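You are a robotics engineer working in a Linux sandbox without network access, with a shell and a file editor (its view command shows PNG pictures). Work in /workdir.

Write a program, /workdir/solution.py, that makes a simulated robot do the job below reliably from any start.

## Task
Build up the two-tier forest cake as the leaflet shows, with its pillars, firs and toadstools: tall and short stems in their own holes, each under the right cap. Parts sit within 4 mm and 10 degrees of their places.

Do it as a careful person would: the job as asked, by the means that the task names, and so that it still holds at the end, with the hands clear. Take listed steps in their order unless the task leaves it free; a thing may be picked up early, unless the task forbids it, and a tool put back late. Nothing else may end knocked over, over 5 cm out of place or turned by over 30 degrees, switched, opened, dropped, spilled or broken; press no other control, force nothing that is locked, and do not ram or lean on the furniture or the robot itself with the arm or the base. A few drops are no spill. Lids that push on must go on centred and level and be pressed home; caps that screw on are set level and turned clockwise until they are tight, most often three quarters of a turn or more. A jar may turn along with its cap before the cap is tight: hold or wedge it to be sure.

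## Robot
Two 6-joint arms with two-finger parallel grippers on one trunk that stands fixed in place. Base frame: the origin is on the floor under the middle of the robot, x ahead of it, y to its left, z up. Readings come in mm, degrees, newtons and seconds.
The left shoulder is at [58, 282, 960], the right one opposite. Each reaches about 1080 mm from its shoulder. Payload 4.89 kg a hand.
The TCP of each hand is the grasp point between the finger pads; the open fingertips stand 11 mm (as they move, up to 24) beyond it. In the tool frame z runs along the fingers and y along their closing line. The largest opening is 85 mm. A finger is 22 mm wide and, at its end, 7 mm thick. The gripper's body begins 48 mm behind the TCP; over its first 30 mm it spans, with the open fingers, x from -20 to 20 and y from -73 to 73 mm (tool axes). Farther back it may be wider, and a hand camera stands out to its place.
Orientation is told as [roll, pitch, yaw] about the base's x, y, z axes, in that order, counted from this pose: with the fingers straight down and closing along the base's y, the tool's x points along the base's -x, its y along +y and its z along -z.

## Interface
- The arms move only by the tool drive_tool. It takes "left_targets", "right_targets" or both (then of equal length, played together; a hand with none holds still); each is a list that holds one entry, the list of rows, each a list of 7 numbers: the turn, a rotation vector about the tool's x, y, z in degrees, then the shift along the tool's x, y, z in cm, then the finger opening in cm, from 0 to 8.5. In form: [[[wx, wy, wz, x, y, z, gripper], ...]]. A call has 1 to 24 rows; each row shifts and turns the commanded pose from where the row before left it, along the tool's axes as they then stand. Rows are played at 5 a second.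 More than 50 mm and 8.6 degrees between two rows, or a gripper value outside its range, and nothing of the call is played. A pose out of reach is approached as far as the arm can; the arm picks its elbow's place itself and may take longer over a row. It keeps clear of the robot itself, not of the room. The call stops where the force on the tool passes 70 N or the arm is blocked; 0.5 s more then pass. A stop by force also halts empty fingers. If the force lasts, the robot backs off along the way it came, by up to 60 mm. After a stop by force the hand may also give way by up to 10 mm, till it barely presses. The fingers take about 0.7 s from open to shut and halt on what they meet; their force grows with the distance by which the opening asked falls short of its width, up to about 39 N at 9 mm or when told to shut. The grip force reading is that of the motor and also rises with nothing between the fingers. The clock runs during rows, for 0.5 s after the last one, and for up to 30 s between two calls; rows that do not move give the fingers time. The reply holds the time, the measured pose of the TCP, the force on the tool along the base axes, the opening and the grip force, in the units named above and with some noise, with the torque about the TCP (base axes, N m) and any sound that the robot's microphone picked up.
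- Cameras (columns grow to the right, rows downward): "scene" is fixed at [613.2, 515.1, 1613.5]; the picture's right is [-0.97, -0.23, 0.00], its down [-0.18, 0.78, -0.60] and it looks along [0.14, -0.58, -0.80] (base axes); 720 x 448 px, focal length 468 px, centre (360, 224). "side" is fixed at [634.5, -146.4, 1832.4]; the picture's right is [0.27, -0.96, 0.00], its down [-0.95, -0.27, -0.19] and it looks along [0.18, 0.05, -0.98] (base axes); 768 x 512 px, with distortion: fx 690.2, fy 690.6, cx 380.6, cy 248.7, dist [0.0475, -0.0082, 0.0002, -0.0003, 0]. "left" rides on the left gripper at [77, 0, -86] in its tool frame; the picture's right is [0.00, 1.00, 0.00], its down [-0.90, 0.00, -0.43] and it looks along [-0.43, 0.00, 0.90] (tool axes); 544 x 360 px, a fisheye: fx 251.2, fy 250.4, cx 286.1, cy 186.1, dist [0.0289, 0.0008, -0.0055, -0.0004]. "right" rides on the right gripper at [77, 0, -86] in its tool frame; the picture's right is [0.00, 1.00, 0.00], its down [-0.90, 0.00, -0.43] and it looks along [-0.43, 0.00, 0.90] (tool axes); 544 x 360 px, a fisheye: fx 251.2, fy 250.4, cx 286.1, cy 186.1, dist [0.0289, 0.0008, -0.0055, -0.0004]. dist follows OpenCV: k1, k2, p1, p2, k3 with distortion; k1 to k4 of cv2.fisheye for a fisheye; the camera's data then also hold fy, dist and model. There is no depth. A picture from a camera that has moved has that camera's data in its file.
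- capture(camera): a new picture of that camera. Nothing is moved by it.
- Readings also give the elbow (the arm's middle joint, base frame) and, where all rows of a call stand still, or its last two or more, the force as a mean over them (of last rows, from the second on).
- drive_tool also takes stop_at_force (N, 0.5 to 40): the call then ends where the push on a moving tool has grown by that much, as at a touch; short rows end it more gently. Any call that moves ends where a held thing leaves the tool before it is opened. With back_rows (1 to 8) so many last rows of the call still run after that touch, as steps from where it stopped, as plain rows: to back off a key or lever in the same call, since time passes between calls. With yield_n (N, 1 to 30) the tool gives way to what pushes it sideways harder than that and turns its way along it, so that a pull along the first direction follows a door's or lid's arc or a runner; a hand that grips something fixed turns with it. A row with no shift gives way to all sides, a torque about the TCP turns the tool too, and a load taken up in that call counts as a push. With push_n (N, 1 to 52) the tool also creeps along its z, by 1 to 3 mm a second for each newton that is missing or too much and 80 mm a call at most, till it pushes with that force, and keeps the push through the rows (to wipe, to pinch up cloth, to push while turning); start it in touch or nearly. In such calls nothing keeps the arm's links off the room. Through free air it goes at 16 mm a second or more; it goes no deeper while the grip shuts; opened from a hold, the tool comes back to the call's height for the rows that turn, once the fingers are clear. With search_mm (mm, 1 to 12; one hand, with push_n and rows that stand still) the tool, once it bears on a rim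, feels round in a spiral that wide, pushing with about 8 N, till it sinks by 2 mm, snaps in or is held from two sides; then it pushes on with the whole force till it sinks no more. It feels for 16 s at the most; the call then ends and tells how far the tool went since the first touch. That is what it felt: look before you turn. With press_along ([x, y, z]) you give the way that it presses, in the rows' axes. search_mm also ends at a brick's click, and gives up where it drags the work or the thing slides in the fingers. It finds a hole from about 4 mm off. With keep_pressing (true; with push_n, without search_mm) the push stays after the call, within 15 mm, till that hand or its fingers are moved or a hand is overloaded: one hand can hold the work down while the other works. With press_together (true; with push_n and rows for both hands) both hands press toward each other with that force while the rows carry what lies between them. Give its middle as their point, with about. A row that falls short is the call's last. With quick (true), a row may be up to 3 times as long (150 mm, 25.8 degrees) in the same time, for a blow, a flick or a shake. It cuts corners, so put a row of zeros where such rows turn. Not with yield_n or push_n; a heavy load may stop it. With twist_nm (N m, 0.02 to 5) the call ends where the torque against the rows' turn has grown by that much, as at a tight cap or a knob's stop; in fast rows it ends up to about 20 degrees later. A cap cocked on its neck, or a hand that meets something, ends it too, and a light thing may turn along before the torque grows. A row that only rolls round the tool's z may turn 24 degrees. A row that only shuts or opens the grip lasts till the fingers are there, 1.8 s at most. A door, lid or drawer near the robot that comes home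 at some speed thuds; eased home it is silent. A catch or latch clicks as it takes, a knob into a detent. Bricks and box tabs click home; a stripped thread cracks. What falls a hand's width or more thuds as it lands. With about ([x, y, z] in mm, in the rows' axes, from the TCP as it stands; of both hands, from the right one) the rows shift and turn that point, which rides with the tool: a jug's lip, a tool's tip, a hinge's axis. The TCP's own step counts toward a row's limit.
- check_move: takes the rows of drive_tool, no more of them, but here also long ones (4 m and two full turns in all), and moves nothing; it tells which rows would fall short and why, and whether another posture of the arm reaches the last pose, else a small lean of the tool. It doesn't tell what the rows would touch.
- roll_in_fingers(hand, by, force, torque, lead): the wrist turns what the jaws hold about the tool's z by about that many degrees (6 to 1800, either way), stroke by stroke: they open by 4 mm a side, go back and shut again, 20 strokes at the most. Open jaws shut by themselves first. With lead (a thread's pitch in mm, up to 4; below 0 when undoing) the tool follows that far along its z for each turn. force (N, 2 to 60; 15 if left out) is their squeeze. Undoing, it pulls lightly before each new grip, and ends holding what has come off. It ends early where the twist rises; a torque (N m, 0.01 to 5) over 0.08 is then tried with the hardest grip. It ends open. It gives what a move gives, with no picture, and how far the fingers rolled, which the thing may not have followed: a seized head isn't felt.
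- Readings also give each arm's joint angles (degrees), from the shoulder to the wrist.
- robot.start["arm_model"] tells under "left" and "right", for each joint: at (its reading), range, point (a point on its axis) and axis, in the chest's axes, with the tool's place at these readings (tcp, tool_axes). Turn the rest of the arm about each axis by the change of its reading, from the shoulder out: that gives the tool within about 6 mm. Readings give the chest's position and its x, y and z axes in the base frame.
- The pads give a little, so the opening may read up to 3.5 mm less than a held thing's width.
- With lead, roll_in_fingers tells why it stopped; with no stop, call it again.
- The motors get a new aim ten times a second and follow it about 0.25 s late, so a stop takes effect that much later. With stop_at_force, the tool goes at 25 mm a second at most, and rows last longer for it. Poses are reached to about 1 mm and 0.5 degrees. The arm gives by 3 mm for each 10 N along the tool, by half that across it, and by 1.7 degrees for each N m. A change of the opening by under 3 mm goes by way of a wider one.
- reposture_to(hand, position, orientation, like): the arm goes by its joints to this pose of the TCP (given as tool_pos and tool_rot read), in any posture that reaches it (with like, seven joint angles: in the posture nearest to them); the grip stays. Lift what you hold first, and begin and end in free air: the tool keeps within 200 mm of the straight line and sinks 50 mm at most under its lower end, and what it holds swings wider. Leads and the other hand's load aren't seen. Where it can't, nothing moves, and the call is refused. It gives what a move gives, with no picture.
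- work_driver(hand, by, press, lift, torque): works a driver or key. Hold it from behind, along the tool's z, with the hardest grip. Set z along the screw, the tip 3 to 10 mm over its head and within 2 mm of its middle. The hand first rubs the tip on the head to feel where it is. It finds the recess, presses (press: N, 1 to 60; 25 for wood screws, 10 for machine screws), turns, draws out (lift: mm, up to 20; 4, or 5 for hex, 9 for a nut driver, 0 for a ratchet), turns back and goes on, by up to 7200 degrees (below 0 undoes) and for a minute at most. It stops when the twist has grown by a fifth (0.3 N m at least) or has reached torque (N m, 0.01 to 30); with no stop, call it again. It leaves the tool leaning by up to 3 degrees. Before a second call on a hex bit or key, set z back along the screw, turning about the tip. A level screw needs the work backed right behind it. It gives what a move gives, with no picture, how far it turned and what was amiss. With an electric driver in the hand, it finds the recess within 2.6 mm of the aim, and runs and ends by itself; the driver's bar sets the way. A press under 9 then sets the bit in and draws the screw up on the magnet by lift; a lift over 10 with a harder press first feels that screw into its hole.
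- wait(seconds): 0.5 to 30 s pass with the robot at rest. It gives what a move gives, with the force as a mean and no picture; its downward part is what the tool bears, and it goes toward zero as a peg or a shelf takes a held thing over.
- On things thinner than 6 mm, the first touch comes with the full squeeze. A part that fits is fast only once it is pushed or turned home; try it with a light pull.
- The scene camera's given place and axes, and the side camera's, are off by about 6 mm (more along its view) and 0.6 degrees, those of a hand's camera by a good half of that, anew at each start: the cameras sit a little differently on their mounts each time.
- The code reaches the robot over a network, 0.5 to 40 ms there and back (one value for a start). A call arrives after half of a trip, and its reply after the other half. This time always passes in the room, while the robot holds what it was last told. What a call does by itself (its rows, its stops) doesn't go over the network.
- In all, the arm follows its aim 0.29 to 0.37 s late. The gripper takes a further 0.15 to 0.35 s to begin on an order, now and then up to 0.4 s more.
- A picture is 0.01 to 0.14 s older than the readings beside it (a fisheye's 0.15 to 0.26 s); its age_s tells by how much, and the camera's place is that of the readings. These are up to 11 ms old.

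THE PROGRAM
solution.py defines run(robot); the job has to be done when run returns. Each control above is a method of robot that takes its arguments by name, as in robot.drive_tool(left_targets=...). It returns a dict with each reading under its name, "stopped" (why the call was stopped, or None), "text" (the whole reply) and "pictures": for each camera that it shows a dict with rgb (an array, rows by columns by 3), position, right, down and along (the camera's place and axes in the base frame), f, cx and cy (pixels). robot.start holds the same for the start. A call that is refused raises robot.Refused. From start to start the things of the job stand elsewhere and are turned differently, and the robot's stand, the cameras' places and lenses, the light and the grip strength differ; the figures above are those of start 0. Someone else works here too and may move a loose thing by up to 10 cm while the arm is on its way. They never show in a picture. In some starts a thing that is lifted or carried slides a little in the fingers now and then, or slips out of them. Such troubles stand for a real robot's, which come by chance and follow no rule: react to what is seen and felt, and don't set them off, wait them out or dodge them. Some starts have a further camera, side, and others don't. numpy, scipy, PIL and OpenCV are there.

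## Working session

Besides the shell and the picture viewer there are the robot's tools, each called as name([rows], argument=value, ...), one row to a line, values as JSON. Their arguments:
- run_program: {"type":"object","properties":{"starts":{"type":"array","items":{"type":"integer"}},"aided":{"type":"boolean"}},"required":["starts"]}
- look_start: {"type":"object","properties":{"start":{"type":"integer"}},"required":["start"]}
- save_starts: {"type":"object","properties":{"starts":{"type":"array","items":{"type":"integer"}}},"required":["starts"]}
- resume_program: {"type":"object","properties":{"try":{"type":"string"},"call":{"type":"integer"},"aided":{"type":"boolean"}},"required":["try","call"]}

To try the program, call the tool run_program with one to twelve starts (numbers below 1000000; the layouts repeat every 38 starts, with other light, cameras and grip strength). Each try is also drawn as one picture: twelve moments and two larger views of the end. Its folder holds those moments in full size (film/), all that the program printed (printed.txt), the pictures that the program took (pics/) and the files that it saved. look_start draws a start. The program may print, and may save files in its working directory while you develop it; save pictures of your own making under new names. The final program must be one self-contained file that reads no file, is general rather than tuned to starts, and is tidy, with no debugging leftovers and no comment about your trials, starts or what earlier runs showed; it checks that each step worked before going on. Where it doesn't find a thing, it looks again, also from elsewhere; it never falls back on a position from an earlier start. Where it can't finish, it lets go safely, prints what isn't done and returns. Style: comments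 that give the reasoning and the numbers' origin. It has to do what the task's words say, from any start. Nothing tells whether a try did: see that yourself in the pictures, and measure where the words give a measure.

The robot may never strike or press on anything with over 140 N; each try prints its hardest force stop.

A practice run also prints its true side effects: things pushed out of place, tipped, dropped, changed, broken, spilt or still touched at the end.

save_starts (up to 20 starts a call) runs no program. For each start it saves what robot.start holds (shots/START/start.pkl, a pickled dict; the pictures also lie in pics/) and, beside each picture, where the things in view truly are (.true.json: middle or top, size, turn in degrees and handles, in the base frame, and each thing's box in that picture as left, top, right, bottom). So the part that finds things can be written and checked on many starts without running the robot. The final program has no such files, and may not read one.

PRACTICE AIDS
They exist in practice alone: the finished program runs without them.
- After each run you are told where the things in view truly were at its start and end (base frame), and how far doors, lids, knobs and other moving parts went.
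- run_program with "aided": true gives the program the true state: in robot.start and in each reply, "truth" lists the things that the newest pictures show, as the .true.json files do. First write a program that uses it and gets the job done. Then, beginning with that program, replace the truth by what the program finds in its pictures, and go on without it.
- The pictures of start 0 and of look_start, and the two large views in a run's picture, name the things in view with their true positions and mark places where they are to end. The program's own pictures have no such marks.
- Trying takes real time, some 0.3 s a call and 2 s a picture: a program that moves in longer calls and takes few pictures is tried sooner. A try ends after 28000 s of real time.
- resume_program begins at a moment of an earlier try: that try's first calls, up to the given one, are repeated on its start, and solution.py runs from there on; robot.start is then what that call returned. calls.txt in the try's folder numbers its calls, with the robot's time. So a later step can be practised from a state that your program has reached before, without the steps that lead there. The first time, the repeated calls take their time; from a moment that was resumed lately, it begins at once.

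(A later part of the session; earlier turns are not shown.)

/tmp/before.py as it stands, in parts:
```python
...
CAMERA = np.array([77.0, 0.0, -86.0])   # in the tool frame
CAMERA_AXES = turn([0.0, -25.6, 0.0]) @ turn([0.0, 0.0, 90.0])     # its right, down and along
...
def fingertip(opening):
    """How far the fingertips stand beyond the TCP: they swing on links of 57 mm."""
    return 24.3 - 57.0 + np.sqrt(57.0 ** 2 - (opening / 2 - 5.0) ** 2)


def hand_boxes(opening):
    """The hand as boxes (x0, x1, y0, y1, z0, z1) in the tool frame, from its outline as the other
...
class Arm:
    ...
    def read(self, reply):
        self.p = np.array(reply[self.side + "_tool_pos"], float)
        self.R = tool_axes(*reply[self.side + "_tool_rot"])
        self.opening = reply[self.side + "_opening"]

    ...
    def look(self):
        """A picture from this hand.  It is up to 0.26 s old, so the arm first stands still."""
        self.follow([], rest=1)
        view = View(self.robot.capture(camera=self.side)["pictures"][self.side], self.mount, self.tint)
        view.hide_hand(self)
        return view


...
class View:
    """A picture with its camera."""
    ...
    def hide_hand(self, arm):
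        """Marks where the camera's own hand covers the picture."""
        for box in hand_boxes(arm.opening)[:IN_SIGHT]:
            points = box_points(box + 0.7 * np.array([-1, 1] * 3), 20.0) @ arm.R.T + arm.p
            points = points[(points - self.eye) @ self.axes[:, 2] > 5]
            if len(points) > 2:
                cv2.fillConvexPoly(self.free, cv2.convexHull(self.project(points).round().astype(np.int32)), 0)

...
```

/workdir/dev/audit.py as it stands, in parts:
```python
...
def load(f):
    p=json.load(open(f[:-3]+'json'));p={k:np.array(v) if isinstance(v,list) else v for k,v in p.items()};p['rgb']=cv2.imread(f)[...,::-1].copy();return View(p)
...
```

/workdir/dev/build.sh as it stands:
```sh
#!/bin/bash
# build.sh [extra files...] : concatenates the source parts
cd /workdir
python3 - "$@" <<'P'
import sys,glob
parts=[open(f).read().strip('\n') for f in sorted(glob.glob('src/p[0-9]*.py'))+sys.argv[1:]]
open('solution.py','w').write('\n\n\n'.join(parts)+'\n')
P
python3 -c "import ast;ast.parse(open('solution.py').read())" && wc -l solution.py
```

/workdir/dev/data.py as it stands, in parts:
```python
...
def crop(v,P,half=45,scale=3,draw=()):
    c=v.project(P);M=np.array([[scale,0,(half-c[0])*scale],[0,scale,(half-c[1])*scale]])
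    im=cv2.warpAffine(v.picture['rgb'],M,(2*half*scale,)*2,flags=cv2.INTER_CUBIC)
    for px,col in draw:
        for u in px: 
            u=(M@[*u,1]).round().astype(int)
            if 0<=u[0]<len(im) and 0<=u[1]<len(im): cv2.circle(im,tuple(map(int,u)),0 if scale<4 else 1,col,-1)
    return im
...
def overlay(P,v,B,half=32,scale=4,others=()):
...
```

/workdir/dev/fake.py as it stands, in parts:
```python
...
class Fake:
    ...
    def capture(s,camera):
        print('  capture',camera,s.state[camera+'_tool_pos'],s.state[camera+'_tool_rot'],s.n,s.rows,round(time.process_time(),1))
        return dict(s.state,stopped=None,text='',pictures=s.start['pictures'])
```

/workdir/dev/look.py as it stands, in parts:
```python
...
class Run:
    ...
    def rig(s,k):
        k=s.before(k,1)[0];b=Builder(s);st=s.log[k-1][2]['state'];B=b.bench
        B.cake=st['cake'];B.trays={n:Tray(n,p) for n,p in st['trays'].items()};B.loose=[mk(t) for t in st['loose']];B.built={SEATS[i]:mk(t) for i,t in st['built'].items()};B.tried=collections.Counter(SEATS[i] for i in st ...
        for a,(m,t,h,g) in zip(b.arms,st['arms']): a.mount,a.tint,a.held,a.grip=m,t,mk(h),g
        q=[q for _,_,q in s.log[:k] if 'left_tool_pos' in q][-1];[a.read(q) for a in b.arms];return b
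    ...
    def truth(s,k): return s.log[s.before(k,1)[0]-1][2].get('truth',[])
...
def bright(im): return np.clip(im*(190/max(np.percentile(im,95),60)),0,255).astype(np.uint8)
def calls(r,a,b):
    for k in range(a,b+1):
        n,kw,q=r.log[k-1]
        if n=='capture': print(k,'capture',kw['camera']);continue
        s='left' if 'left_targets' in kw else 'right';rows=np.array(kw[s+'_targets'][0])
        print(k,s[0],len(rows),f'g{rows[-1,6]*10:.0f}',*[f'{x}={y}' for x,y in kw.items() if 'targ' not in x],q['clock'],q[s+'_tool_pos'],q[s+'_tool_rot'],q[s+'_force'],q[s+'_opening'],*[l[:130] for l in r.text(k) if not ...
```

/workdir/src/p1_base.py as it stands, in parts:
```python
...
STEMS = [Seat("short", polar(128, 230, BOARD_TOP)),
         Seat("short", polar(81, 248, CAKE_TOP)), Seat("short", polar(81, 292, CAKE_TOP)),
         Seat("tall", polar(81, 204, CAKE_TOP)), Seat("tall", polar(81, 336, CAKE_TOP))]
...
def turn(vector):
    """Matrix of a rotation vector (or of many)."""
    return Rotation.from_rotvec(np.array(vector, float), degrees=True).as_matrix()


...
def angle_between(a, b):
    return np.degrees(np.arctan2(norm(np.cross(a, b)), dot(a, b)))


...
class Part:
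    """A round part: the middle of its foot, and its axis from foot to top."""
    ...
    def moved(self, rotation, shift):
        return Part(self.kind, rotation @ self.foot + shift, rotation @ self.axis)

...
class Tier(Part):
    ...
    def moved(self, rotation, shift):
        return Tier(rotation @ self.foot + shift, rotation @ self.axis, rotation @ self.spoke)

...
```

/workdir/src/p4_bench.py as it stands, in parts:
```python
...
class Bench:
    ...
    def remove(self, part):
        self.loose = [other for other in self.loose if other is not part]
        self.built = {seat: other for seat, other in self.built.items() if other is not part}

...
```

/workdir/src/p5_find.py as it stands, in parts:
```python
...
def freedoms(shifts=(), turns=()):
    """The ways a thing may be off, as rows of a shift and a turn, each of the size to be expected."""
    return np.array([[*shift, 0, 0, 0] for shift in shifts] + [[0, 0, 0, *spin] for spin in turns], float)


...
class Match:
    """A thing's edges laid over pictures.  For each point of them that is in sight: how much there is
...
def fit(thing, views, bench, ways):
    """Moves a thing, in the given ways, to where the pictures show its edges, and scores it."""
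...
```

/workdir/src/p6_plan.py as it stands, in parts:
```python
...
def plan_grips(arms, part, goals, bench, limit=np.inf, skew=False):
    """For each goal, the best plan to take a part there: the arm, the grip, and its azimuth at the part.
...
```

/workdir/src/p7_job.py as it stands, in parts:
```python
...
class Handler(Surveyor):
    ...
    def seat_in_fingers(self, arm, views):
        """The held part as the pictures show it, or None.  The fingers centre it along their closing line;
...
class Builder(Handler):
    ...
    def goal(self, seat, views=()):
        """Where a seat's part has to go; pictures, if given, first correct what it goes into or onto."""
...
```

View /workdir/runs/028_start278/film.png

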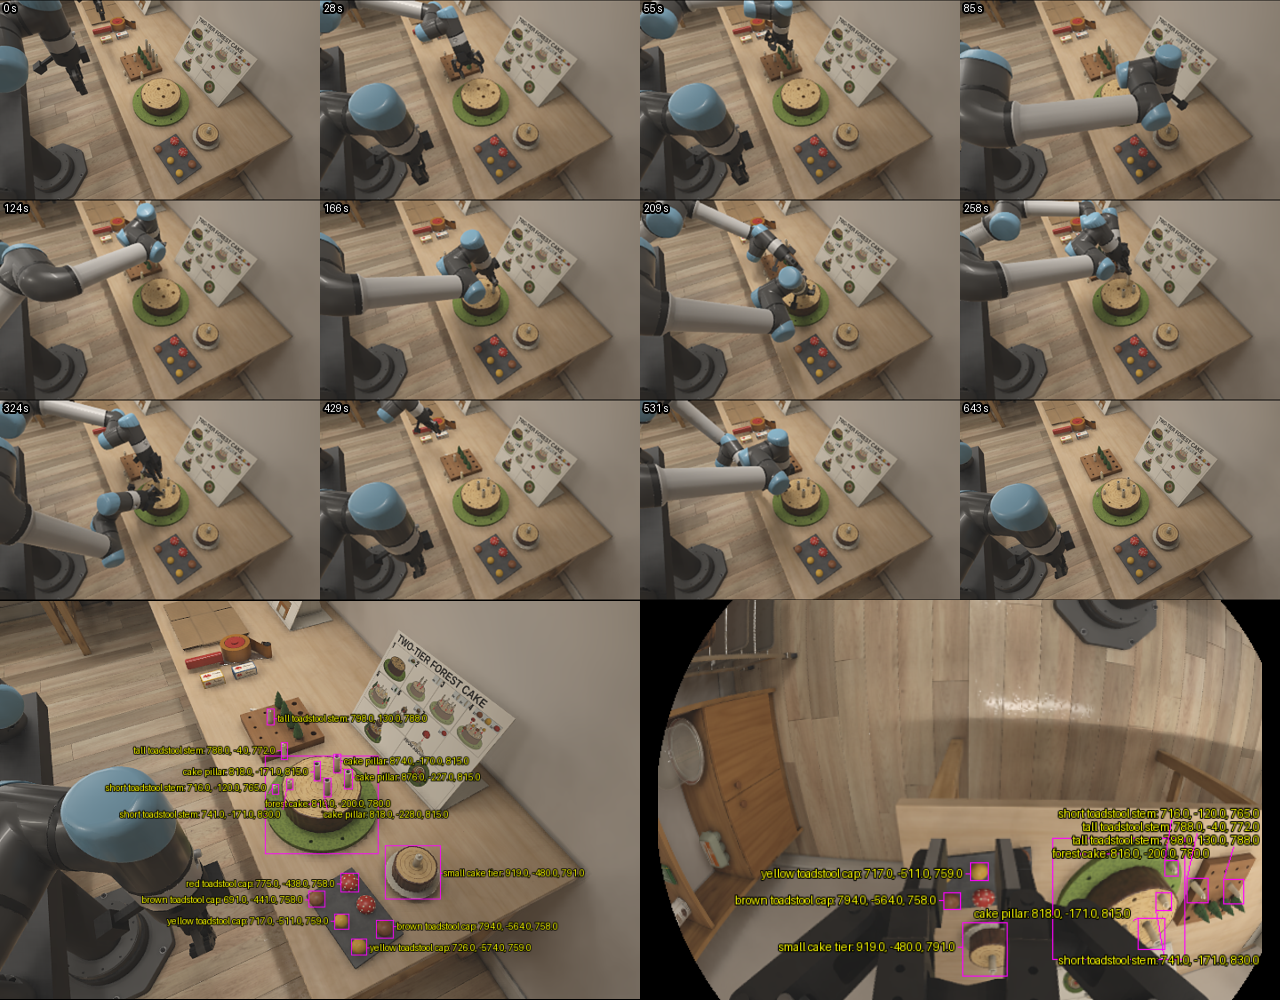

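```bash
cd /workdir && grep -n capture runs/028_start278/calls.txt | awk -F: '{print $2}' | awk '{printf "%s@%s ", $1, $2}' ; echo; ls runs/028_start278/pics/*.png | xargs -n1 basename | sort -n | tr '\n' ' '; cat dev/data.py dev/brief.sh dev/log.sh
```

```text
4@4.9 8@12.1 13@22.7 16@25.1 19@29.1 22@32.9 25@38.3 28@42.6 31@46.4 34@49.4 37@55.6 41@65.2 44@69.2 47@72.6 50@77.0 53@81.8 56@85.4 59@89.2 62@94.0 65@98.8 68@118.4 72@123.8 86@145.1 88@146.0 97@158.3 99@159.2 105@171.8 109@176.6 123@198.5 125@199.3 135@212.6 137@213.4 143@225.5 147@230.5 162@254.4 164@255.3 174@268.6 176@269.4 183@286.0 187@292.2 201@311.9 203@312.8 211@324.6 213@325.4 218@336.0 222@342.1 237@362.1 239@363.0 253@385.0 258@397.5 262@406.3 270@419.8 272@420.7 276@424.8 279@430.2 282@434.2 287@448.4 291@453.4 307@477.8 309@478.6 319@489.4 321@490.3 327@502.0 331@507.8 346@528.3 348@529.2 357@539.3 359@540.1 365@555.7 369@564.0 372@569.5 376@579.8 379@583.7 382@588.7 385@593.7 389@603.1 392@608.5 396@616.9 399@620.8 402@625.8 405@631.1 409@638.7 
000_left.png 000_right.png 000_scene.png 000_side.png 004_left.png 009_right.png 016_left.png 019_left.png 023_left.png 026_left.png 030_left.png 034_left.png 037_left.png 041_left.png 045_left.png 051_right.png 054_right.png 058_right.png 062_right.png 065_right.png 069_right.png 072_right.png 076_right.png 080_right.png 084_right.png 089_right.png 105_left.png 107_right.png 117_left.png 119_right.png 126_right.png 131_right.png 147_left.png 149_right.png 160_left.png 162_right.png 169_right.png 173_right.png 190_left.png 192_right.png 203_left.png 205_right.png 213_left.png 218_left.png 233_right.png 235_left.png 244_left.png 246_right.png 251_left.png 256_left.png 272_right.png 274_left.png 289_right.png 294_right.png 299_right.png 307_left.png 309_right.png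 313_left.png 317_left.png 320_left.png 325_right.png 330_right.png 347_left.png 349_right.png 359_left.png 361_right.png 367_right.png 372_right.png 387_left.png 389_right.png 399_left.png 401_right.png 407_left.png 412_right.png 415_right.png 419_left.png 422_left.png 425_left.png 429_left.png 433_right.png 436_right.png 440_left.png 443_left.png 447_left.png 450_left.png 454_right.png exec(open('/workdir/dev/env.py').read())
NAMES={'cake pillar':'pillar','small cake tier':'tier','tall toadstool stem':'tall','short toadstool stem':'short','red toadstool cap':'red','yellow toadstool cap':'yellow','brown toadstool cap':'brown'}
RUNS=sorted(os.path.basename(d) for d in glob.glob('/workdir/runs/00[89]_*'))
def dataset(d):
    r,rig,vs=all_views(d);s=int(d.split('start')[1]);T=truth(s)
    c=[t for t in T if t['name']=='forest cake'][0]
    shots=[(a,v) for a,v,_ in vs]
    rig.bench.cake,_=calibrate(np.array([*c['centre'][:2],c['yaw']]),shots[2:6]+shots[11:15])
    for a,v in shots: v.remount(a.mount)
    return rig,shots,[t for t in T if t['name'] in NAMES]
def crop(v,P,half=45,scale=3,draw=()):
    c=v.project(P);M=np.array([[scale,0,(half-c[0])*scale],[0,scale,(half-c[1])*scale]])
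    im=cv2.warpAffine(v.picture['rgb'],M,(2*half*scale,)*2,flags=cv2.INTER_CUBIC)
    for px,col in draw:
        for u in px: 
            u=(M@[*u,1]).round().astype(int)
            if 0<=u[0]<len(im) and 0<=u[1]<len(im): cv2.circle(im,tuple(map(int,u)),0 if scale<4 else 1,col,-1)
    return im
def board_tint(views,B):
    L=[]
    for v in views:
        pts=np.array([*B.cake[:2],BOARD_TOP])+heading(np.arange(0,360,3))*140;px=v.project(pts);L+=list(v.sample(v.log,px)[v.shows(px)&~B.hidden(v.eye,pts)])
    return np.median(L,axis=0)-[-.3,-.05,-.37]
def full(d):
    rig,shots,T=dataset(d)
    for a in rig.arms:
        vs=[v for b,v in shots if b is a];t=board_tint(vs,rig.bench)
        for v in vs: v.tint=t
    return rig,[v for _,v in shots],T
def nearest(P,T):
    c=[(norm(P.middle-t['centre']),k) for k,t in enumerate(T) if NAMES[t['name']]==P.kind]
    return T[min(c)[1]] if c else None
def overlay(P,v,B,half=32,scale=4,others=()):
    dr=[]
    for Q,col in ((P,(0,255,255)),)+tuple((o,(255,0,255)) for o in others):
        pts,_=Q.edges(v.eye);ok=~B.hidden(v.eye,pts,[P,Q])&~v.behind_hands(pts);dr.append((v.project(pts[ok]),col))
    im=crop(v,P.middle,half,scale);im=np.clip(im*(170/max(np.percentile(im,90),60)),0,255).astype(np.uint8);c=v.project(P.middle)
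    for px,col in dr:
        for u in ((px-c+half)*scale).round().astype(int):
            if 0<=u.min() and u.max()<len(im)-1: im[u[1]:u[1]+1,u[0]:u[0]+2]=col
    return im
#!/bin/bash
# brief.sh 018 : the unusual lines of each run of a batch
for d in /workdir/runs/$1_*; do [ -f $d/printed.txt ] || continue; echo "== ${d##*start} L$(( ${d##*start} % 38 )) $(grep -v '^$' $d/printed.txt | tail -2 | tr '\n' ' ')"
grep -E "TWICE|Trouble|MISS|LOOSE|SEARCH|DETOUR|PUT_DOWN|EMPTY|DRAW|REGAIN|Stopped|Traceback|Error| ! |cost [3-9][0-9]|stock.*\('" $d/printed.txt | cut -c1-${2:-130} | head -${3:-14}; done
#!/bin/bash
# short log: only what is unusual
grep -v '^$' /workdir/runs/$1/printed.txt | awk '
/PICK/{pick=$0;shown=0;next}
/  got |  gauge |  lower |  left /{buf=buf "\n" $0; if($0~/  left /&&$0!~/LOOSE/){n=split(buf,a,"\n"); if(n>5||full){print pick buf} buf="";pick=""} ; next}
{if(pick!=""||buf!=""){print pick buf;pick="";buf=""} print}' full=$2 | sed 's/  */ /g' | cut -c1-${3:-150}
```

```bash
cd /workdir && cp solution.py final_v7.py && dev/build.sh dev/rec.py && cat dev/env.py && cat dev/smoke.py
```

```text
2223 solution.py
"""exec's the source parts into one namespace, for offline work."""
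import sys,os,time;sys.path.insert(0,'/workdir/dev')
from common import load,save,pickle,glob,truth,json
for _f in sorted(glob.glob('/workdir/src/p[0-9]*.py')): exec(compile(open(_f).read(),_f,'exec'))
np.set_printoptions(precision=2,suppress=True,linewidth=200)
class Rb:
    def __init__(s,n): s.start=load(n)
def read_run(d):
    """start, and the log with pictures put back."""
    d=d if d.startswith('/') else '/workdir/runs/'+d
    st=pickle.load(open(d+'/start.pk','rb'));log=pickle.load(open(d+'/log.pk','rb'))
    fs=iter(sorted((f for f in glob.glob(d+'/pics/*.png') if '/000_' not in f),key=lambda f:int(os.path.basename(f).split('_')[0])))
    for n,kw,r in log:
        for c,p in r['pictures'].items():
            f=next(fs);assert f.endswith(c+'.png');p['rgb']=cv2.imread(f)[...,::-1].copy()
    return st,log
class Replay:
    class Refused(Exception): pass
    def __init__(s,d): s.start,s.log=read_run(d);s.k=0
    def __getattr__(s,name):
        def call(**kw):
            n,k,r=s.log[s.k];s.k+=1;assert n==name,(s.k,n,name);return r
        return call
def all_views(d):
    """A rig and (arm, view, call) for every capture of a run."""
    r=Replay(d);rig=Rig(r);out=[]
    for k,(n,kw,q) in enumerate(r.log,1):
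        if 'left_tool_pos' in q: [a.read(q) for a in rig.arms]
        if n=='capture':
            a=rig.arms[kw['camera']=='right'];v=View(q['pictures'][a.side]);v.hide_hand(a)
            v.hands=[(hand_boxes(b.opening)[:9 if b is a else None],b.p,b.R) for b in rig.arms];out.append((a,v,k))
    return r,rig,out
def sheet(ims,n):
    ims=list(ims);ims+=[ims[0]*0]*(-len(ims)%n)
    return np.vstack([np.hstack(ims[i:i+n]) for i in range(0,len(ims),n)])
if os.path.exists('/workdir/v/a.png'): os.remove('/workdir/v/a.png')
__name__='x';exec(open('/workdir/dev/t6.py').read());exec(open('/workdir/dev/fake.py').read())
class F2(Fake):
    def capture(s,camera):
        p,R=s.pose[camera];pic=dict(s.start['pictures'][camera]);A=R@CAMERA_AXES
        pic.update(position=p+R@CAMERA,right=A[:,0],down=A[:,1],along=A[:,2]);s.pics=getattr(s,'pics',0)+1
        return dict(s.state,stopped=None,text='',pictures={camera:pic})
    def drive_tool(s,**kw):
        r=Fake.drive_tool(s,**kw)
        for a in('left','right'):
            if r[a+'_opening']==0: r[a+'_opening']=s.width
        return r
_fit=fit
def fit(thing,views,bench,ways):
    m=Match(thing,views,bench,[thing]);t=thing.moved(np.eye(3),np.zeros(3));t.score=.5;t.sight=m.sight;return t
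def confirm(part,views,bench,known=False):
    t=fit(part,views,bench,None);return t
_M=Match
class Match(_M):
    def __init__(s,*a): _M.__init__(s,*a);s.score=.5
def relocate(pose,holes,views,bench): return pose,3
for d in sys.argv[1:]:
    rig=first_state(d) if d>'010' else detect(d);f=F2(int(d.split('start')[1])%38);b=Builder(f);b.bench=rig.bench
    for a in b.arms: a.tint=np.array([5.,5,5])
    b.survey=b.check_cake=lambda:None
    pk=b.grasp
    def grasp(part,plan): f.width=plan.grip.width;plan.cost>20 and print(part.kind,plan.arm.side[0],desc(plan.grip),round(plan.cost),end=' | ');return pk(part,plan)
    b.grasp=grasp;b.regain_cake=lambda s:print('REGAIN')
    def sight_holes(view,pose,holes,search):
        P=[(m,on_table(pose,m)) for m,_ in holes];P=[(m,q) for m,q in P if all(norm((p.foot-q)[:2])>9 for p in b.bench.loose) and q[0]<pose[0]+50];print('VACANT',len(P));return [m for m,_ in P],[q for _,q in P]
    colour_map=lambda v,n,p:np.ones(len(p))
    try: b.build()
    except Stuck as e: print('STUCK',e)
    print(d,f.n,f.rows,f.pics)
```

run_program(starts=[278], aided=true)

```text
start 278: the program ran to its end; ended at 1332 s after 913 calls; force stops 0; side effects: none; picture: runs/029_start278/film.png
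truly, at the start (base frame, mm): forest cake middle [816.0, -200.0, 780.0], turned -89.0 degrees; cake pillar middle [898.0, 180.0, 801.0], turned -90.0 degrees; cake pillar middle [898.0, 130.0, 801.0], turned -90.0 degrees; cake pillar middle [898.0, 80.0, 801.0], turned -90.0 degrees; cake pillar middle [898.0, 30.0, 801.0], turned -90.0 degrees; small cake tier middle [919.0, -480.0, 791.0], turned -98.0 degrees; tall toadstool stem middle [798.0, 130.0, 788.0], turned -90.0 degrees; red toadstool cap middle [775.0, -438.0, 758.0], turned -82.0 degrees; short toadstool stem middle [766.0, 235.0, 761.0], turned -63.0 degrees; yellow toadstool cap middle [717.0, -511.0, 759.0], turned -82.0 degrees; short toadstool stem middle [705.0, 5.0, 761.0], turned 4.0 degrees; brown toadstool cap middle [794.0, -564.0, 758.0], turned -82.0 degrees; tall toadstool stem middle [788.0, -4.0, 772.0], turned 10.0 degrees; yellow toadstool cap middle [726.0, -574.0, 759.0], turned -82.0 degrees; short toadstool stem middle [707.0, 68.0, 761.0], turned -77.0 degrees; brown toadstool cap middle [691.0, -441.0, 758.0], turned 62.0 degrees
truly, at the end (base frame, mm): forest cake middle [816.0, -200.0, 780.0], turned -89.0 degrees; cake pillar middle [817.0, -172.0, 815.0], turned -143.0 degrees; cake pillar middle [874.0, -170.0, 815.0], turned -165.0 degrees; cake pillar middle [874.0, -227.0, 815.0], turned -94.0 degrees; cake pillar middle [819.0, -227.0, 815.0], turned -68.0 degrees; small cake tier middle [846.0, -198.0, 912.0], turned -89.0 degrees; tall toadstool stem middle [782.0, -126.0, 841.0], turned -143.0 degrees; red toadstool cap middle [782.0, -126.0, 876.0], turned -35.0 degrees; short toadstool stem middle [717.0, -120.0, 765.0], turned -9.0 degrees; yellow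 toadstool cap middle [741.0, -170.0, 854.0], turned -118.0 degrees; short toadstool stem middle [742.0, -232.0, 830.0], turned -51.0 degrees; brown toadstool cap middle [742.0, -233.0, 853.0], turned -45.0 degrees; tall toadstool stem middle [784.0, -275.0, 841.0], turned 10.0 degrees; yellow toadstool cap middle [784.0, -275.0, 877.0], turned -36.0 degrees; short toadstool stem middle [741.0, -170.0, 830.0], turned 22.0 degrees; brown toadstool cap middle [716.0, -120.0, 788.0], turned 75.0 degrees
```

```bash
cd /workdir && dev/build.sh && cmp solution.py final_v7.py; dev/brief.sh 029 160 30; grep -v '^$' runs/029_start278/printed.txt | grep -A5 "PICK short" | cut -c1-150; python3 - <<'P'
import cv2,numpy as np
d='/workdir/runs/028_start278/pics/'
ns='251_left 256_left 272_right 274_left 289_right 294_right 299_right 307_left 309_right 313_left 317_left 320_left'.split()
ims=[]
for n in ns:
    im=cv2.imread(d+n+'.png');im=np.clip(im*(200/max(np.percentile(im,97),60)),0,255).astype(np.uint8);cv2.putText(im,n,(4,18),0,.6,(255,0,255),2);ims.append(im)
cv2.imwrite('/workdir/v/a.png',np.vstack([np.hstack(ims[k:k+3]) for k in range(0,12,3)]))
P
```

```text
2171 solution.py
== 278 L12 The cake is built. calls 913 pics 152 cpu 86 MB 291 
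[ 371   541]   gauge TWICE d [-1.  -0.2 -0.5] ang 0.6 sc 0.42 sight 1.0 eye [-111 -116   72]
[ 218   330] PICK short [766 235 740] lean 0 sc 0.38 l tilt 30@26 (0,11) cost 9
[ 235   356]   got d [-0.8  0.6  0. ] sc 0.00 open 16.0
[ 244   367]   gauge d [ 2.2  0.  -1. ] ang 2.8 sc 0.53 sight 1.1 eye [-103 -172   93]
[ 244   367]   cake d [-1.4  0.8 -0. ] holes 5
[ 252   376]   lower in (0, 0) short 3.5 off [ 0.6 -0.6]
[ 258   381]   left d [-0.1 -0.5  0. ] lean 0.0 sc 0.44 
[ 258   381] PICK short [707  69 740] lean 0 sc 0.34 l tilt 30@26 (-4,7) cost 12
[ 273   404]   got d [-1.3 -0.1 -0. ] sc 0.00 open 14.8
[ 282   415]   gauge d [ 0.1  0.1 -1.8] ang 2.0 sc 0.34 sight 0.8 eye [-125  -73  103]
[ 289   422]   lower in (0, 0) short 1.8 off [1.  0.2]
[ 295   428]   left d [-0.4 -0.4  0. ] lean 0.1 sc 0.35 
[ 295   428] PICK short [705   6 740] lean 0 sc 0.35 r tilt 0@26 (0,11) cost 5
[ 312   457]   got d [ 0.  -1.4  0. ] sc 0.00 open 15.4
[ 322   471]   gauge d [ 1.  -0.  -1.2] ang 1.8 sc 0.45 sight 0.8 eye [ 74 134  71]
[ 328   477]   lower in (0, 0) short 0.6 off [-0.6  0.4]
[ 334   482]   left d [ 0.7 -0.8  0. ] lean 0.0 sc 0.37 
[ 334   482] PICK tall [798 131 756] lean 0 sc 0.53 l tilt -20@28 (0,11) cost 10
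```

View /workdir/v/a.png

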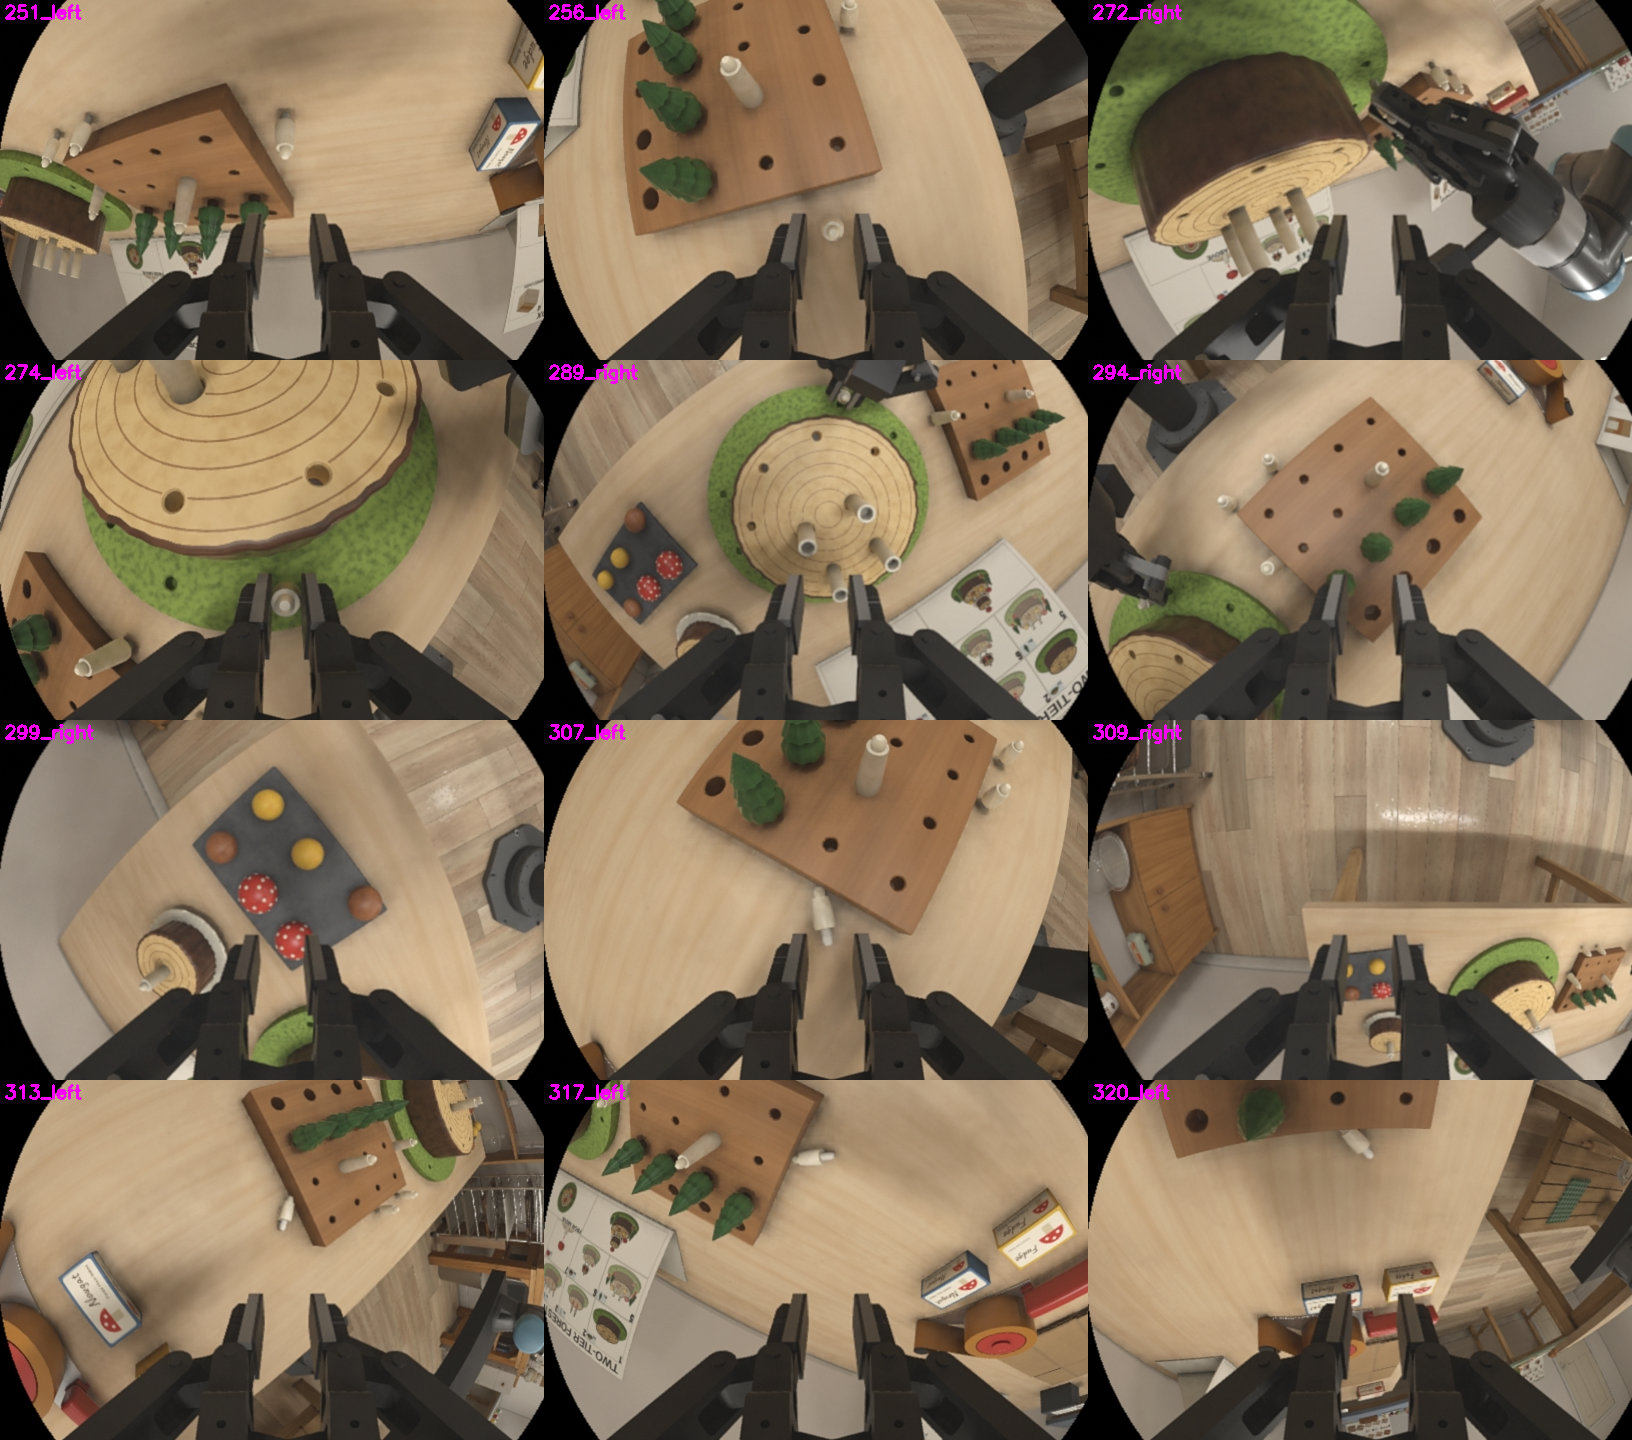

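```bash
cd /workdir && sed -n 222,273p runs/028_start278/calls.txt | awk '{printf "%s@%s%s ", $1,$2,($4=="capture"?"*":"")}'; echo; python3 - <<'P'
exec(open('/workdir/dev/look.py').read())
r=Run('029_start278');calls(r,227,254)
for k in (244,258):
    print([ (t['name'][:5],t['centre']) for t in r.truth(k) if t['name'].startswith('short')])
P
ls dev | tr '\n' ' '
```

```text
222@342.1* 223@343.1 224@343.9 225@346.5 226@347.3 227@348.1 228@349.0 229@349.8 230@351.7 231@352.5 232@353.4 233@356.6 234@357.6 235@361.3 236@362.1 237@362.1* 238@363.0 239@363.0* 240@364.8 241@365.7 242@366.5 243@367.4 244@368.2 245@369.2 246@370.5 247@371.7 248@372.5 249@373.4 250@378.9 251@383.3 252@385.0 253@385.0* 254@386.1 255@389.8 256@395.8 257@397.5 258@397.5* 259@402.9 260@405.4 261@406.3 262@406.3* 263@409.0 264@410.1 265@413.1 266@415.7 267@417.5 268@419.0 269@419.8 270@419.8* 271@420.7 272@420.7* 273@422.1 
227 capture left
228 l 1 g23 347.0 [768.5, 242.8, 827.8] [0.4, 29.8, 75.1] [0.4, 0.7, 0.1] 23.8
229 l 1 g23 347.9 [767.0, 242.4, 826.7] [-0.2, 29.8, 74.8] [0.2, 0.6, -0.4] 23.8
230 l 2 g23 stop_at_force=4.0 350.5 [766.1, 242.9, 777.7] [-0.2, 29.9, 74.9] [-0.6, 0.6, 0.8] 23.8
231 l 1 g23 351.3 [766.9, 242.3, 777.6] [0.4, 30.2, 75.6] [0.1, -0.5, 0.3] 23.8
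232 l 1 g23 352.2 [766.4, 241.7, 777.6] [-0.2, 30.2, 74.7] [0.1, -0.6, 0.2] 23.8
233 l 1 g23 353.0 [767.9, 241.8, 777.8] [0.3, 29.7, 75.0] [-0.2, 0.1, -0.5] 23.8
234 l 1 g23 353.9 [766.7, 242.7, 777.1] [-0.3, 29.7, 75.2] [0.2, -0.6, 0.5] 23.8
235 l 4 g0 355.7 [766.7, 242.7, 777.1] [-0.3, 29.7, 75.2] [-0.9, -0.1, -0.4] 16.0
236 l 1 g0 356.5 [766.6, 242.7, 785.0] [-0.3, 29.7, 75.2] [0.4, -0.5, -0.9] 16.0
237 l 1 g0 357.4 [766.3, 242.8, 804.0] [-0.3, 29.7, 75.2] [-0.4, 0.4, -0.2] 16.0
238 l 12 g0 360.6 [713.8, -113.1, 861.1] [0.3, 30.0, 127.6] [-0.1, -0.2, 0.5] 16.0
239 l 2 g0 361.7 [710.5, -113.3, 809.7] [-0.2, 29.8, 127.3] [-0.2, 0.5, -1.3] 16.0
240 r 14 g24 365.5 [701.8, -217.9, 888.8] [45.6, -50.6, 7.8] [0.3, -0.5, 0.0] 23.7
241 r 1 g24 366.4 [701.9, -218.1, 888.7] [45.6, -50.6, 7.8] [-0.3, -0.2, 0.2] 23.7
242 capture right
243 l 1 g0 367.2 [710.8, -113.2, 810.5] [0.0, 29.4, 127.4] [-0.6, 0.0, -0.5] 16.0
244 capture left
245 l 1 g0 369.0 [710.9, -112.9, 809.3] [1.2, 27.4, 128.0] [0.5, -0.9, 0.7] 16.0
246 l 1 g0 369.9 [712.3, -114.9, 792.7] [1.4, 27.0, 128.1] [0.9, 0.2, 0.5] 16.0
247 l 1 g0 370.7 [711.5, -113.5, 794.8] [1.7, 27.6, 128.2] [-0.5, -0.3, -0.3] 16.0
248 l 1 g0 371.6 [711.4, -112.5, 794.6] [1.1, 27.2, 128.0] [-0.9, 0.3, -0.5] 16.0
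249 l 1 g0 372.4 [712.0, -113.1, 793.6] [1.1, 27.2, 128.0] [0.4, 0.3, -0.5] 16.0
250 l 2 g0 stop_at_force=4.0 373.6 [712.0, -113.4, 788.7] [1.1, 27.3, 127.9] [1.3, -0.3, 0.7] 16.0 stopped in row 2 (left hand): the force on the tool changed by as much as was asked; the commanded pose now lies on the row's line
251 l 2 g0 stop_at_force=9.0 375.0 [712.1, -113.7, 782.7] [1.0, 27.3, 127.9] [0.2, -0.8, 0.7] 16.0 stopped in row 2 (left hand): the force on the tool changed by as much as was asked; the commanded pose now lies on the row's line
252 l 1 g0 stop_at_force=9.0 376.1 [712.1, -113.7, 782.7] [1.0, 27.3, 127.9] [0.3, -0.2, -0.2] 16.0 stopped in row 1 (left hand): the force on the tool changed by as much as was asked; the commanded pose now lies on the row's line
253 l 4 g24 377.9 [712.1, -113.7, 782.7] [1.3, 26.9, 128.0] [0.2, -0.8, 0.2] 24.3
254 l 3 g24 379.2 [711.7, -112.1, 827.2] [1.3, 26.9, 128.0] [-0.4, 0.2, -0.3] 24.3
[('short', [715.0, -119.0, 795.0]), ('short', [705.0, 5.0, 761.0]), ('short', [707.0, 68.0, 761.0])]
[('short', [716.0, -119.0, 765.0]), ('short', [705.0, 5.0, 761.0]), ('short', [707.0, 68.0, 761.0])]
L1 audit.py ba.py ba2.py brief.sh build.sh capfit.py common.py data.py e.py ends.py env.py exp1.py fake.py gcache.py jumps.py lib0.py log.sh look.py mc.py outline.py prof.py rec.py resnap.py samples.py smoke.py sub.py survey0.py t1.py t2.py t3.py t4.py t5.py t6.py t7.py tmp.py x_flip.py 
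```

```bash
cd /workdir && cat > solution.py <<'P'
def run(robot):
    s=robot.start
    print({k:v for k,v in s.items() if k.startswith('left_') or k=='clock'})
    r=robot.capture(camera='right')
    print([(t['name'],t.get('centre'),{k:v for k,v in t.items() if k not in('name','centre','box')}) for t in r.get('truth',[]) if t['name'].startswith('short')])
P
```

```text
(no output)
```

resume_program(try="028_start278", call=239, aided=true)

```text
start 278: the program ran to its end; ended at 363 s after 1 calls; force stops 0; side effects: fc stem is still touched; picture: runs/030_start278/film.png
truly, at the start (base frame, mm): forest cake middle [816.0, -200.0, 780.0], turned -89.0 degrees; cake pillar middle [898.0, 180.0, 801.0], turned -90.0 degrees; cake pillar middle [898.0, 130.0, 801.0], turned -90.0 degrees; cake pillar middle [898.0, 80.0, 801.0], turned -90.0 degrees; cake pillar middle [898.0, 30.0, 801.0], turned -90.0 degrees; small cake tier middle [919.0, -480.0, 791.0], turned -98.0 degrees; tall toadstool stem middle [798.0, 130.0, 788.0], turned -90.0 degrees; red toadstool cap middle [775.0, -438.0, 758.0], turned -82.0 degrees; short toadstool stem middle [766.0, 235.0, 761.0], turned -63.0 degrees; yellow toadstool cap middle [717.0, -511.0, 759.0], turned -82.0 degrees; short toadstool stem middle [705.0, 5.0, 761.0], turned 4.0 degrees; brown toadstool cap middle [794.0, -564.0, 758.0], turned -82.0 degrees; tall toadstool stem middle [788.0, -4.0, 772.0], turned 10.0 degrees; yellow toadstool cap middle [726.0, -574.0, 759.0], turned -82.0 degrees; short toadstool stem middle [707.0, 68.0, 761.0], turned -77.0 degrees; brown toadstool cap middle [691.0, -441.0, 758.0], turned 62.0 degrees
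truly, at the end (base frame, mm): forest cake middle [816.0, -200.0, 780.0], turned -89.0 degrees; cake pillar middle [818.0, -171.0, 815.0], turned -135.0 degrees; cake pillar middle [874.0, -170.0, 815.0], turned -165.0 degrees; cake pillar middle [818.0, -228.0, 815.0], turned -90.0 degrees; cake pillar middle [876.0, -227.0, 815.0], turned -135.0 degrees; small cake tier middle [919.0, -480.0, 791.0], turned -98.0 degrees; tall toadstool stem middle [798.0, 130.0, 788.0], turned -90.0 degrees; red toadstool cap middle [775.0, -438.0, 758.0], turned -82.0 degrees; short toadstool stem middle [719.0, -121.0, 794.0], turned -10.0 degrees; yellow toadstool cap middle [717.0, -511.0, 759.0], turned -82.0 degrees; short toadstool stem middle [705.0, 5.0, 761.0], turned 4.0 degrees; brown toadstool cap middle [794.0, -564.0, 758.0], turned -82.0 degrees; tall toadstool stem middle [788.0, -4.0, 772.0], turned 10.0 degrees; yellow toadstool cap middle [726.0, -574.0, 759.0], turned -82.0 degrees; short toadstool stem middle [707.0, 68.0, 761.0], turned -77.0 degrees; brown toadstool cap middle [691.0, -441.0, 758.0], turned 62.0 degrees
{'clock': 363.0, 'left_tool_pos': [714.2, -115.6, 808.9], 'left_tool_rot': [0.1, 30.0, 127.4], 'left_force': [0.0, -1.1, 1.1], 'left_torque': [0.0, 0.02, -0.03], 'left_opening': 15.5, 'left_grip_force': 24.8, 'left_joint angles': [26.5, 50.9, 0.0, 79.8, 157.9, 77.2, 156.9], 'left_elbow': [351.0, 266.7, 1230.2]}
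[('short toadstool stem', [719.0, -121.0, 794.0], {'size': [16.0, 16.0, 42.0], 'yaw': -10.0, 'tilt': 2, 'foot_top_z': [772.0, 815.0]}), ('short toadstool stem', [705.0, 5.0, 761.0], {'size': [16.0, 16.0, 42.0], 'yaw': 4.0, 'tilt': 0, 'foot_top_z': [740.0, 782.0]}), ('short toadstool stem', [707.0, 68.0, 761.0], {'size': [16.0, 16.0, 42.0], 'yaw': -77.0, 'tilt': 0, 'foot_top_z': [740.0, 782.0]})]
```

```bash
cd /workdir && cp final_v7.py solution.py && cat > dev/f278.py <<'P'
exec(open('/workdir/dev/look.py').read())
D='/workdir/runs/028_start278/pics/'
def pic(n):
    p=json.load(open(D+n+'.json'));p={k:np.array(v) if isinstance(v,list) else v for k,v in p.items()};p['rgb']=cv2.imread(D+n+'.png')[...,::-1].copy();return p
good=Run('029_start278');b=good.rig(218);B=b.bench
def pose_of(n):
    p=pic(n);A=View(p).given_axes;R=A@CAMERA_AXES.T;return p['position']-R@CAMERA,R
def setarm(n,opening):
    a=b.arms[n.endswith('right')];a.p,a.R=pose_of(n);a.opening=opening;return a
def view(n):
    a=b.arms[n.endswith('right')];v=View(pic(n),a.mount,a.tint);v.hide_hand(a);v.hands=[(hand_boxes(x.opening)[:9 if x is a else None],x.p,x.R) for x in b.arms];return v
P
cat > dev/tmp.py <<'P'
exec(open('/workdir/dev/f278.py').read())
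part=[p for p in B.loose if p.kind=='short' and p.foot[1]>200][0]
plan=plan_grips(b.arms,part,[b.goal(STEMS[0])],B)[0];B.remove(part)
L=setarm('274_left',15.5);Rr=setarm('272_right',23.7);print(L.p,Rr.p)
L.held=good.rig(242).arms[0].held
views=[view('272_right'),view('274_left')]
print('expected',L.load().foot,L.load().axis,'grip',plan.grip.held.foot,L.held.foot)
p=b.seat_in_fingers(L,views);print('got',p.foot,p.middle,p.axis,p.score,p.sight)
arm=L;x,y,z=arm.R.T;expected,pivot=arm.load(),arm.p+(fingertip(arm.opening)-7)*z
ways=freedoms([2.5*x,2.5*z,0.3*y],[5*y,np.cross(y,expected.axis)])
res=[]
for angle,slide in itertools.product((0,-12,12),(0,-6,6,13,-13)):
    sw=expected.moved(turn(angle*y),pivot-turn(angle*y)@pivot-slide*expected.axis);q=fit(sw,views,B,ways)
    print(angle,slide,q.foot,round(angle_between(q.axis,expected.axis),1),round(q.score,3),round(q.sight,2),[round(Match(q,[v],B).score,2) for v in views]);res.append(q)
T=Part('short',[719,-121,772.7])
save_im=np.vstack([np.hstack([overlay(q,v,B,40,5) for q in (expected,p,T)]+[bright(crop(v,T.middle,40,5))]) for v in views])
cv2.imwrite('/workdir/v/a.png',save_im[...,::-1])
P
python3 dev/tmp.py
```

```text
[ 713.74 -114.88  809.39] [ 707.26 -217.24  887.55]
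expected [ 718.08 -120.58  772.37] [-0.  0.  1.] grip [-13.     0.    35.78] [-12.35   0.    35.63]
got [ 718.72 -121.61  779.34] [ 718.56 -121.39  800.33] [-0.01  0.01  1.  ] 0.5140504743851106 1.0919540229885056
0 0 [ 718.51 -121.36  774.29] 0.9 0.466 1.04 [np.float64(0.25), np.float64(0.59)]
0 -6 [ 718.72 -121.61  779.34] 0.4 0.514 1.09 [np.float64(0.2), np.float64(0.6)]
0 6 [ 714.85 -116.37  768.15] 7.9 0.471 1.1 [np.float64(0.11), np.float64(0.61)]
0 13 [ 715.76 -117.53  760.23] 0.7 0.413 1.23 [np.float64(0.22), np.float64(0.53)]
0 -13 [ 718.71 -121.54  783.99] 0.3 0.468 1.07 [np.float64(0.26), np.float64(0.55)]
-12 0 [ 718.28 -120.93  774.54] 0.2 0.455 1.03 [np.float64(0.23), np.float64(0.58)]
-12 -6 [ 715.07 -116.62  775.95] 9.4 0.377 1.15 [np.float64(0.16), np.float64(0.53)]
-12 6 [ 714.51 -115.94  767.97] 9.1 0.479 1.12 [np.float64(0.12), np.float64(0.62)]
-12 13 [ 714.12 -115.38  762.55] 9.1 0.395 1.24 [np.float64(0.13), np.float64(0.51)]
-12 -13 [ 718.42 -121.14  784.21] 1.3 0.459 1.06 [np.float64(0.24), np.float64(0.55)]
12 0 [ 718.8  -121.77  773.98] 1.9 0.481 1.01 [np.float64(0.27), np.float64(0.6)]
12 -6 [ 719.05 -122.06  779.2 ] 1.5 0.514 1.1 [np.float64(0.23), np.float64(0.59)]
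12 6 [ 719.68 -122.8   764.78] 9.2 0.282 1.11 [np.float64(0.02), np.float64(0.46)]
12 13 [ 719.53 -122.54  758.44] 10.9 0.288 1.28 [np.float64(0.08), np.float64(0.41)]
12 -13 [ 723.18 -127.3   783.85] 12.0 0.419 1.12 [np.float64(0.21), np.float64(0.5)]
```

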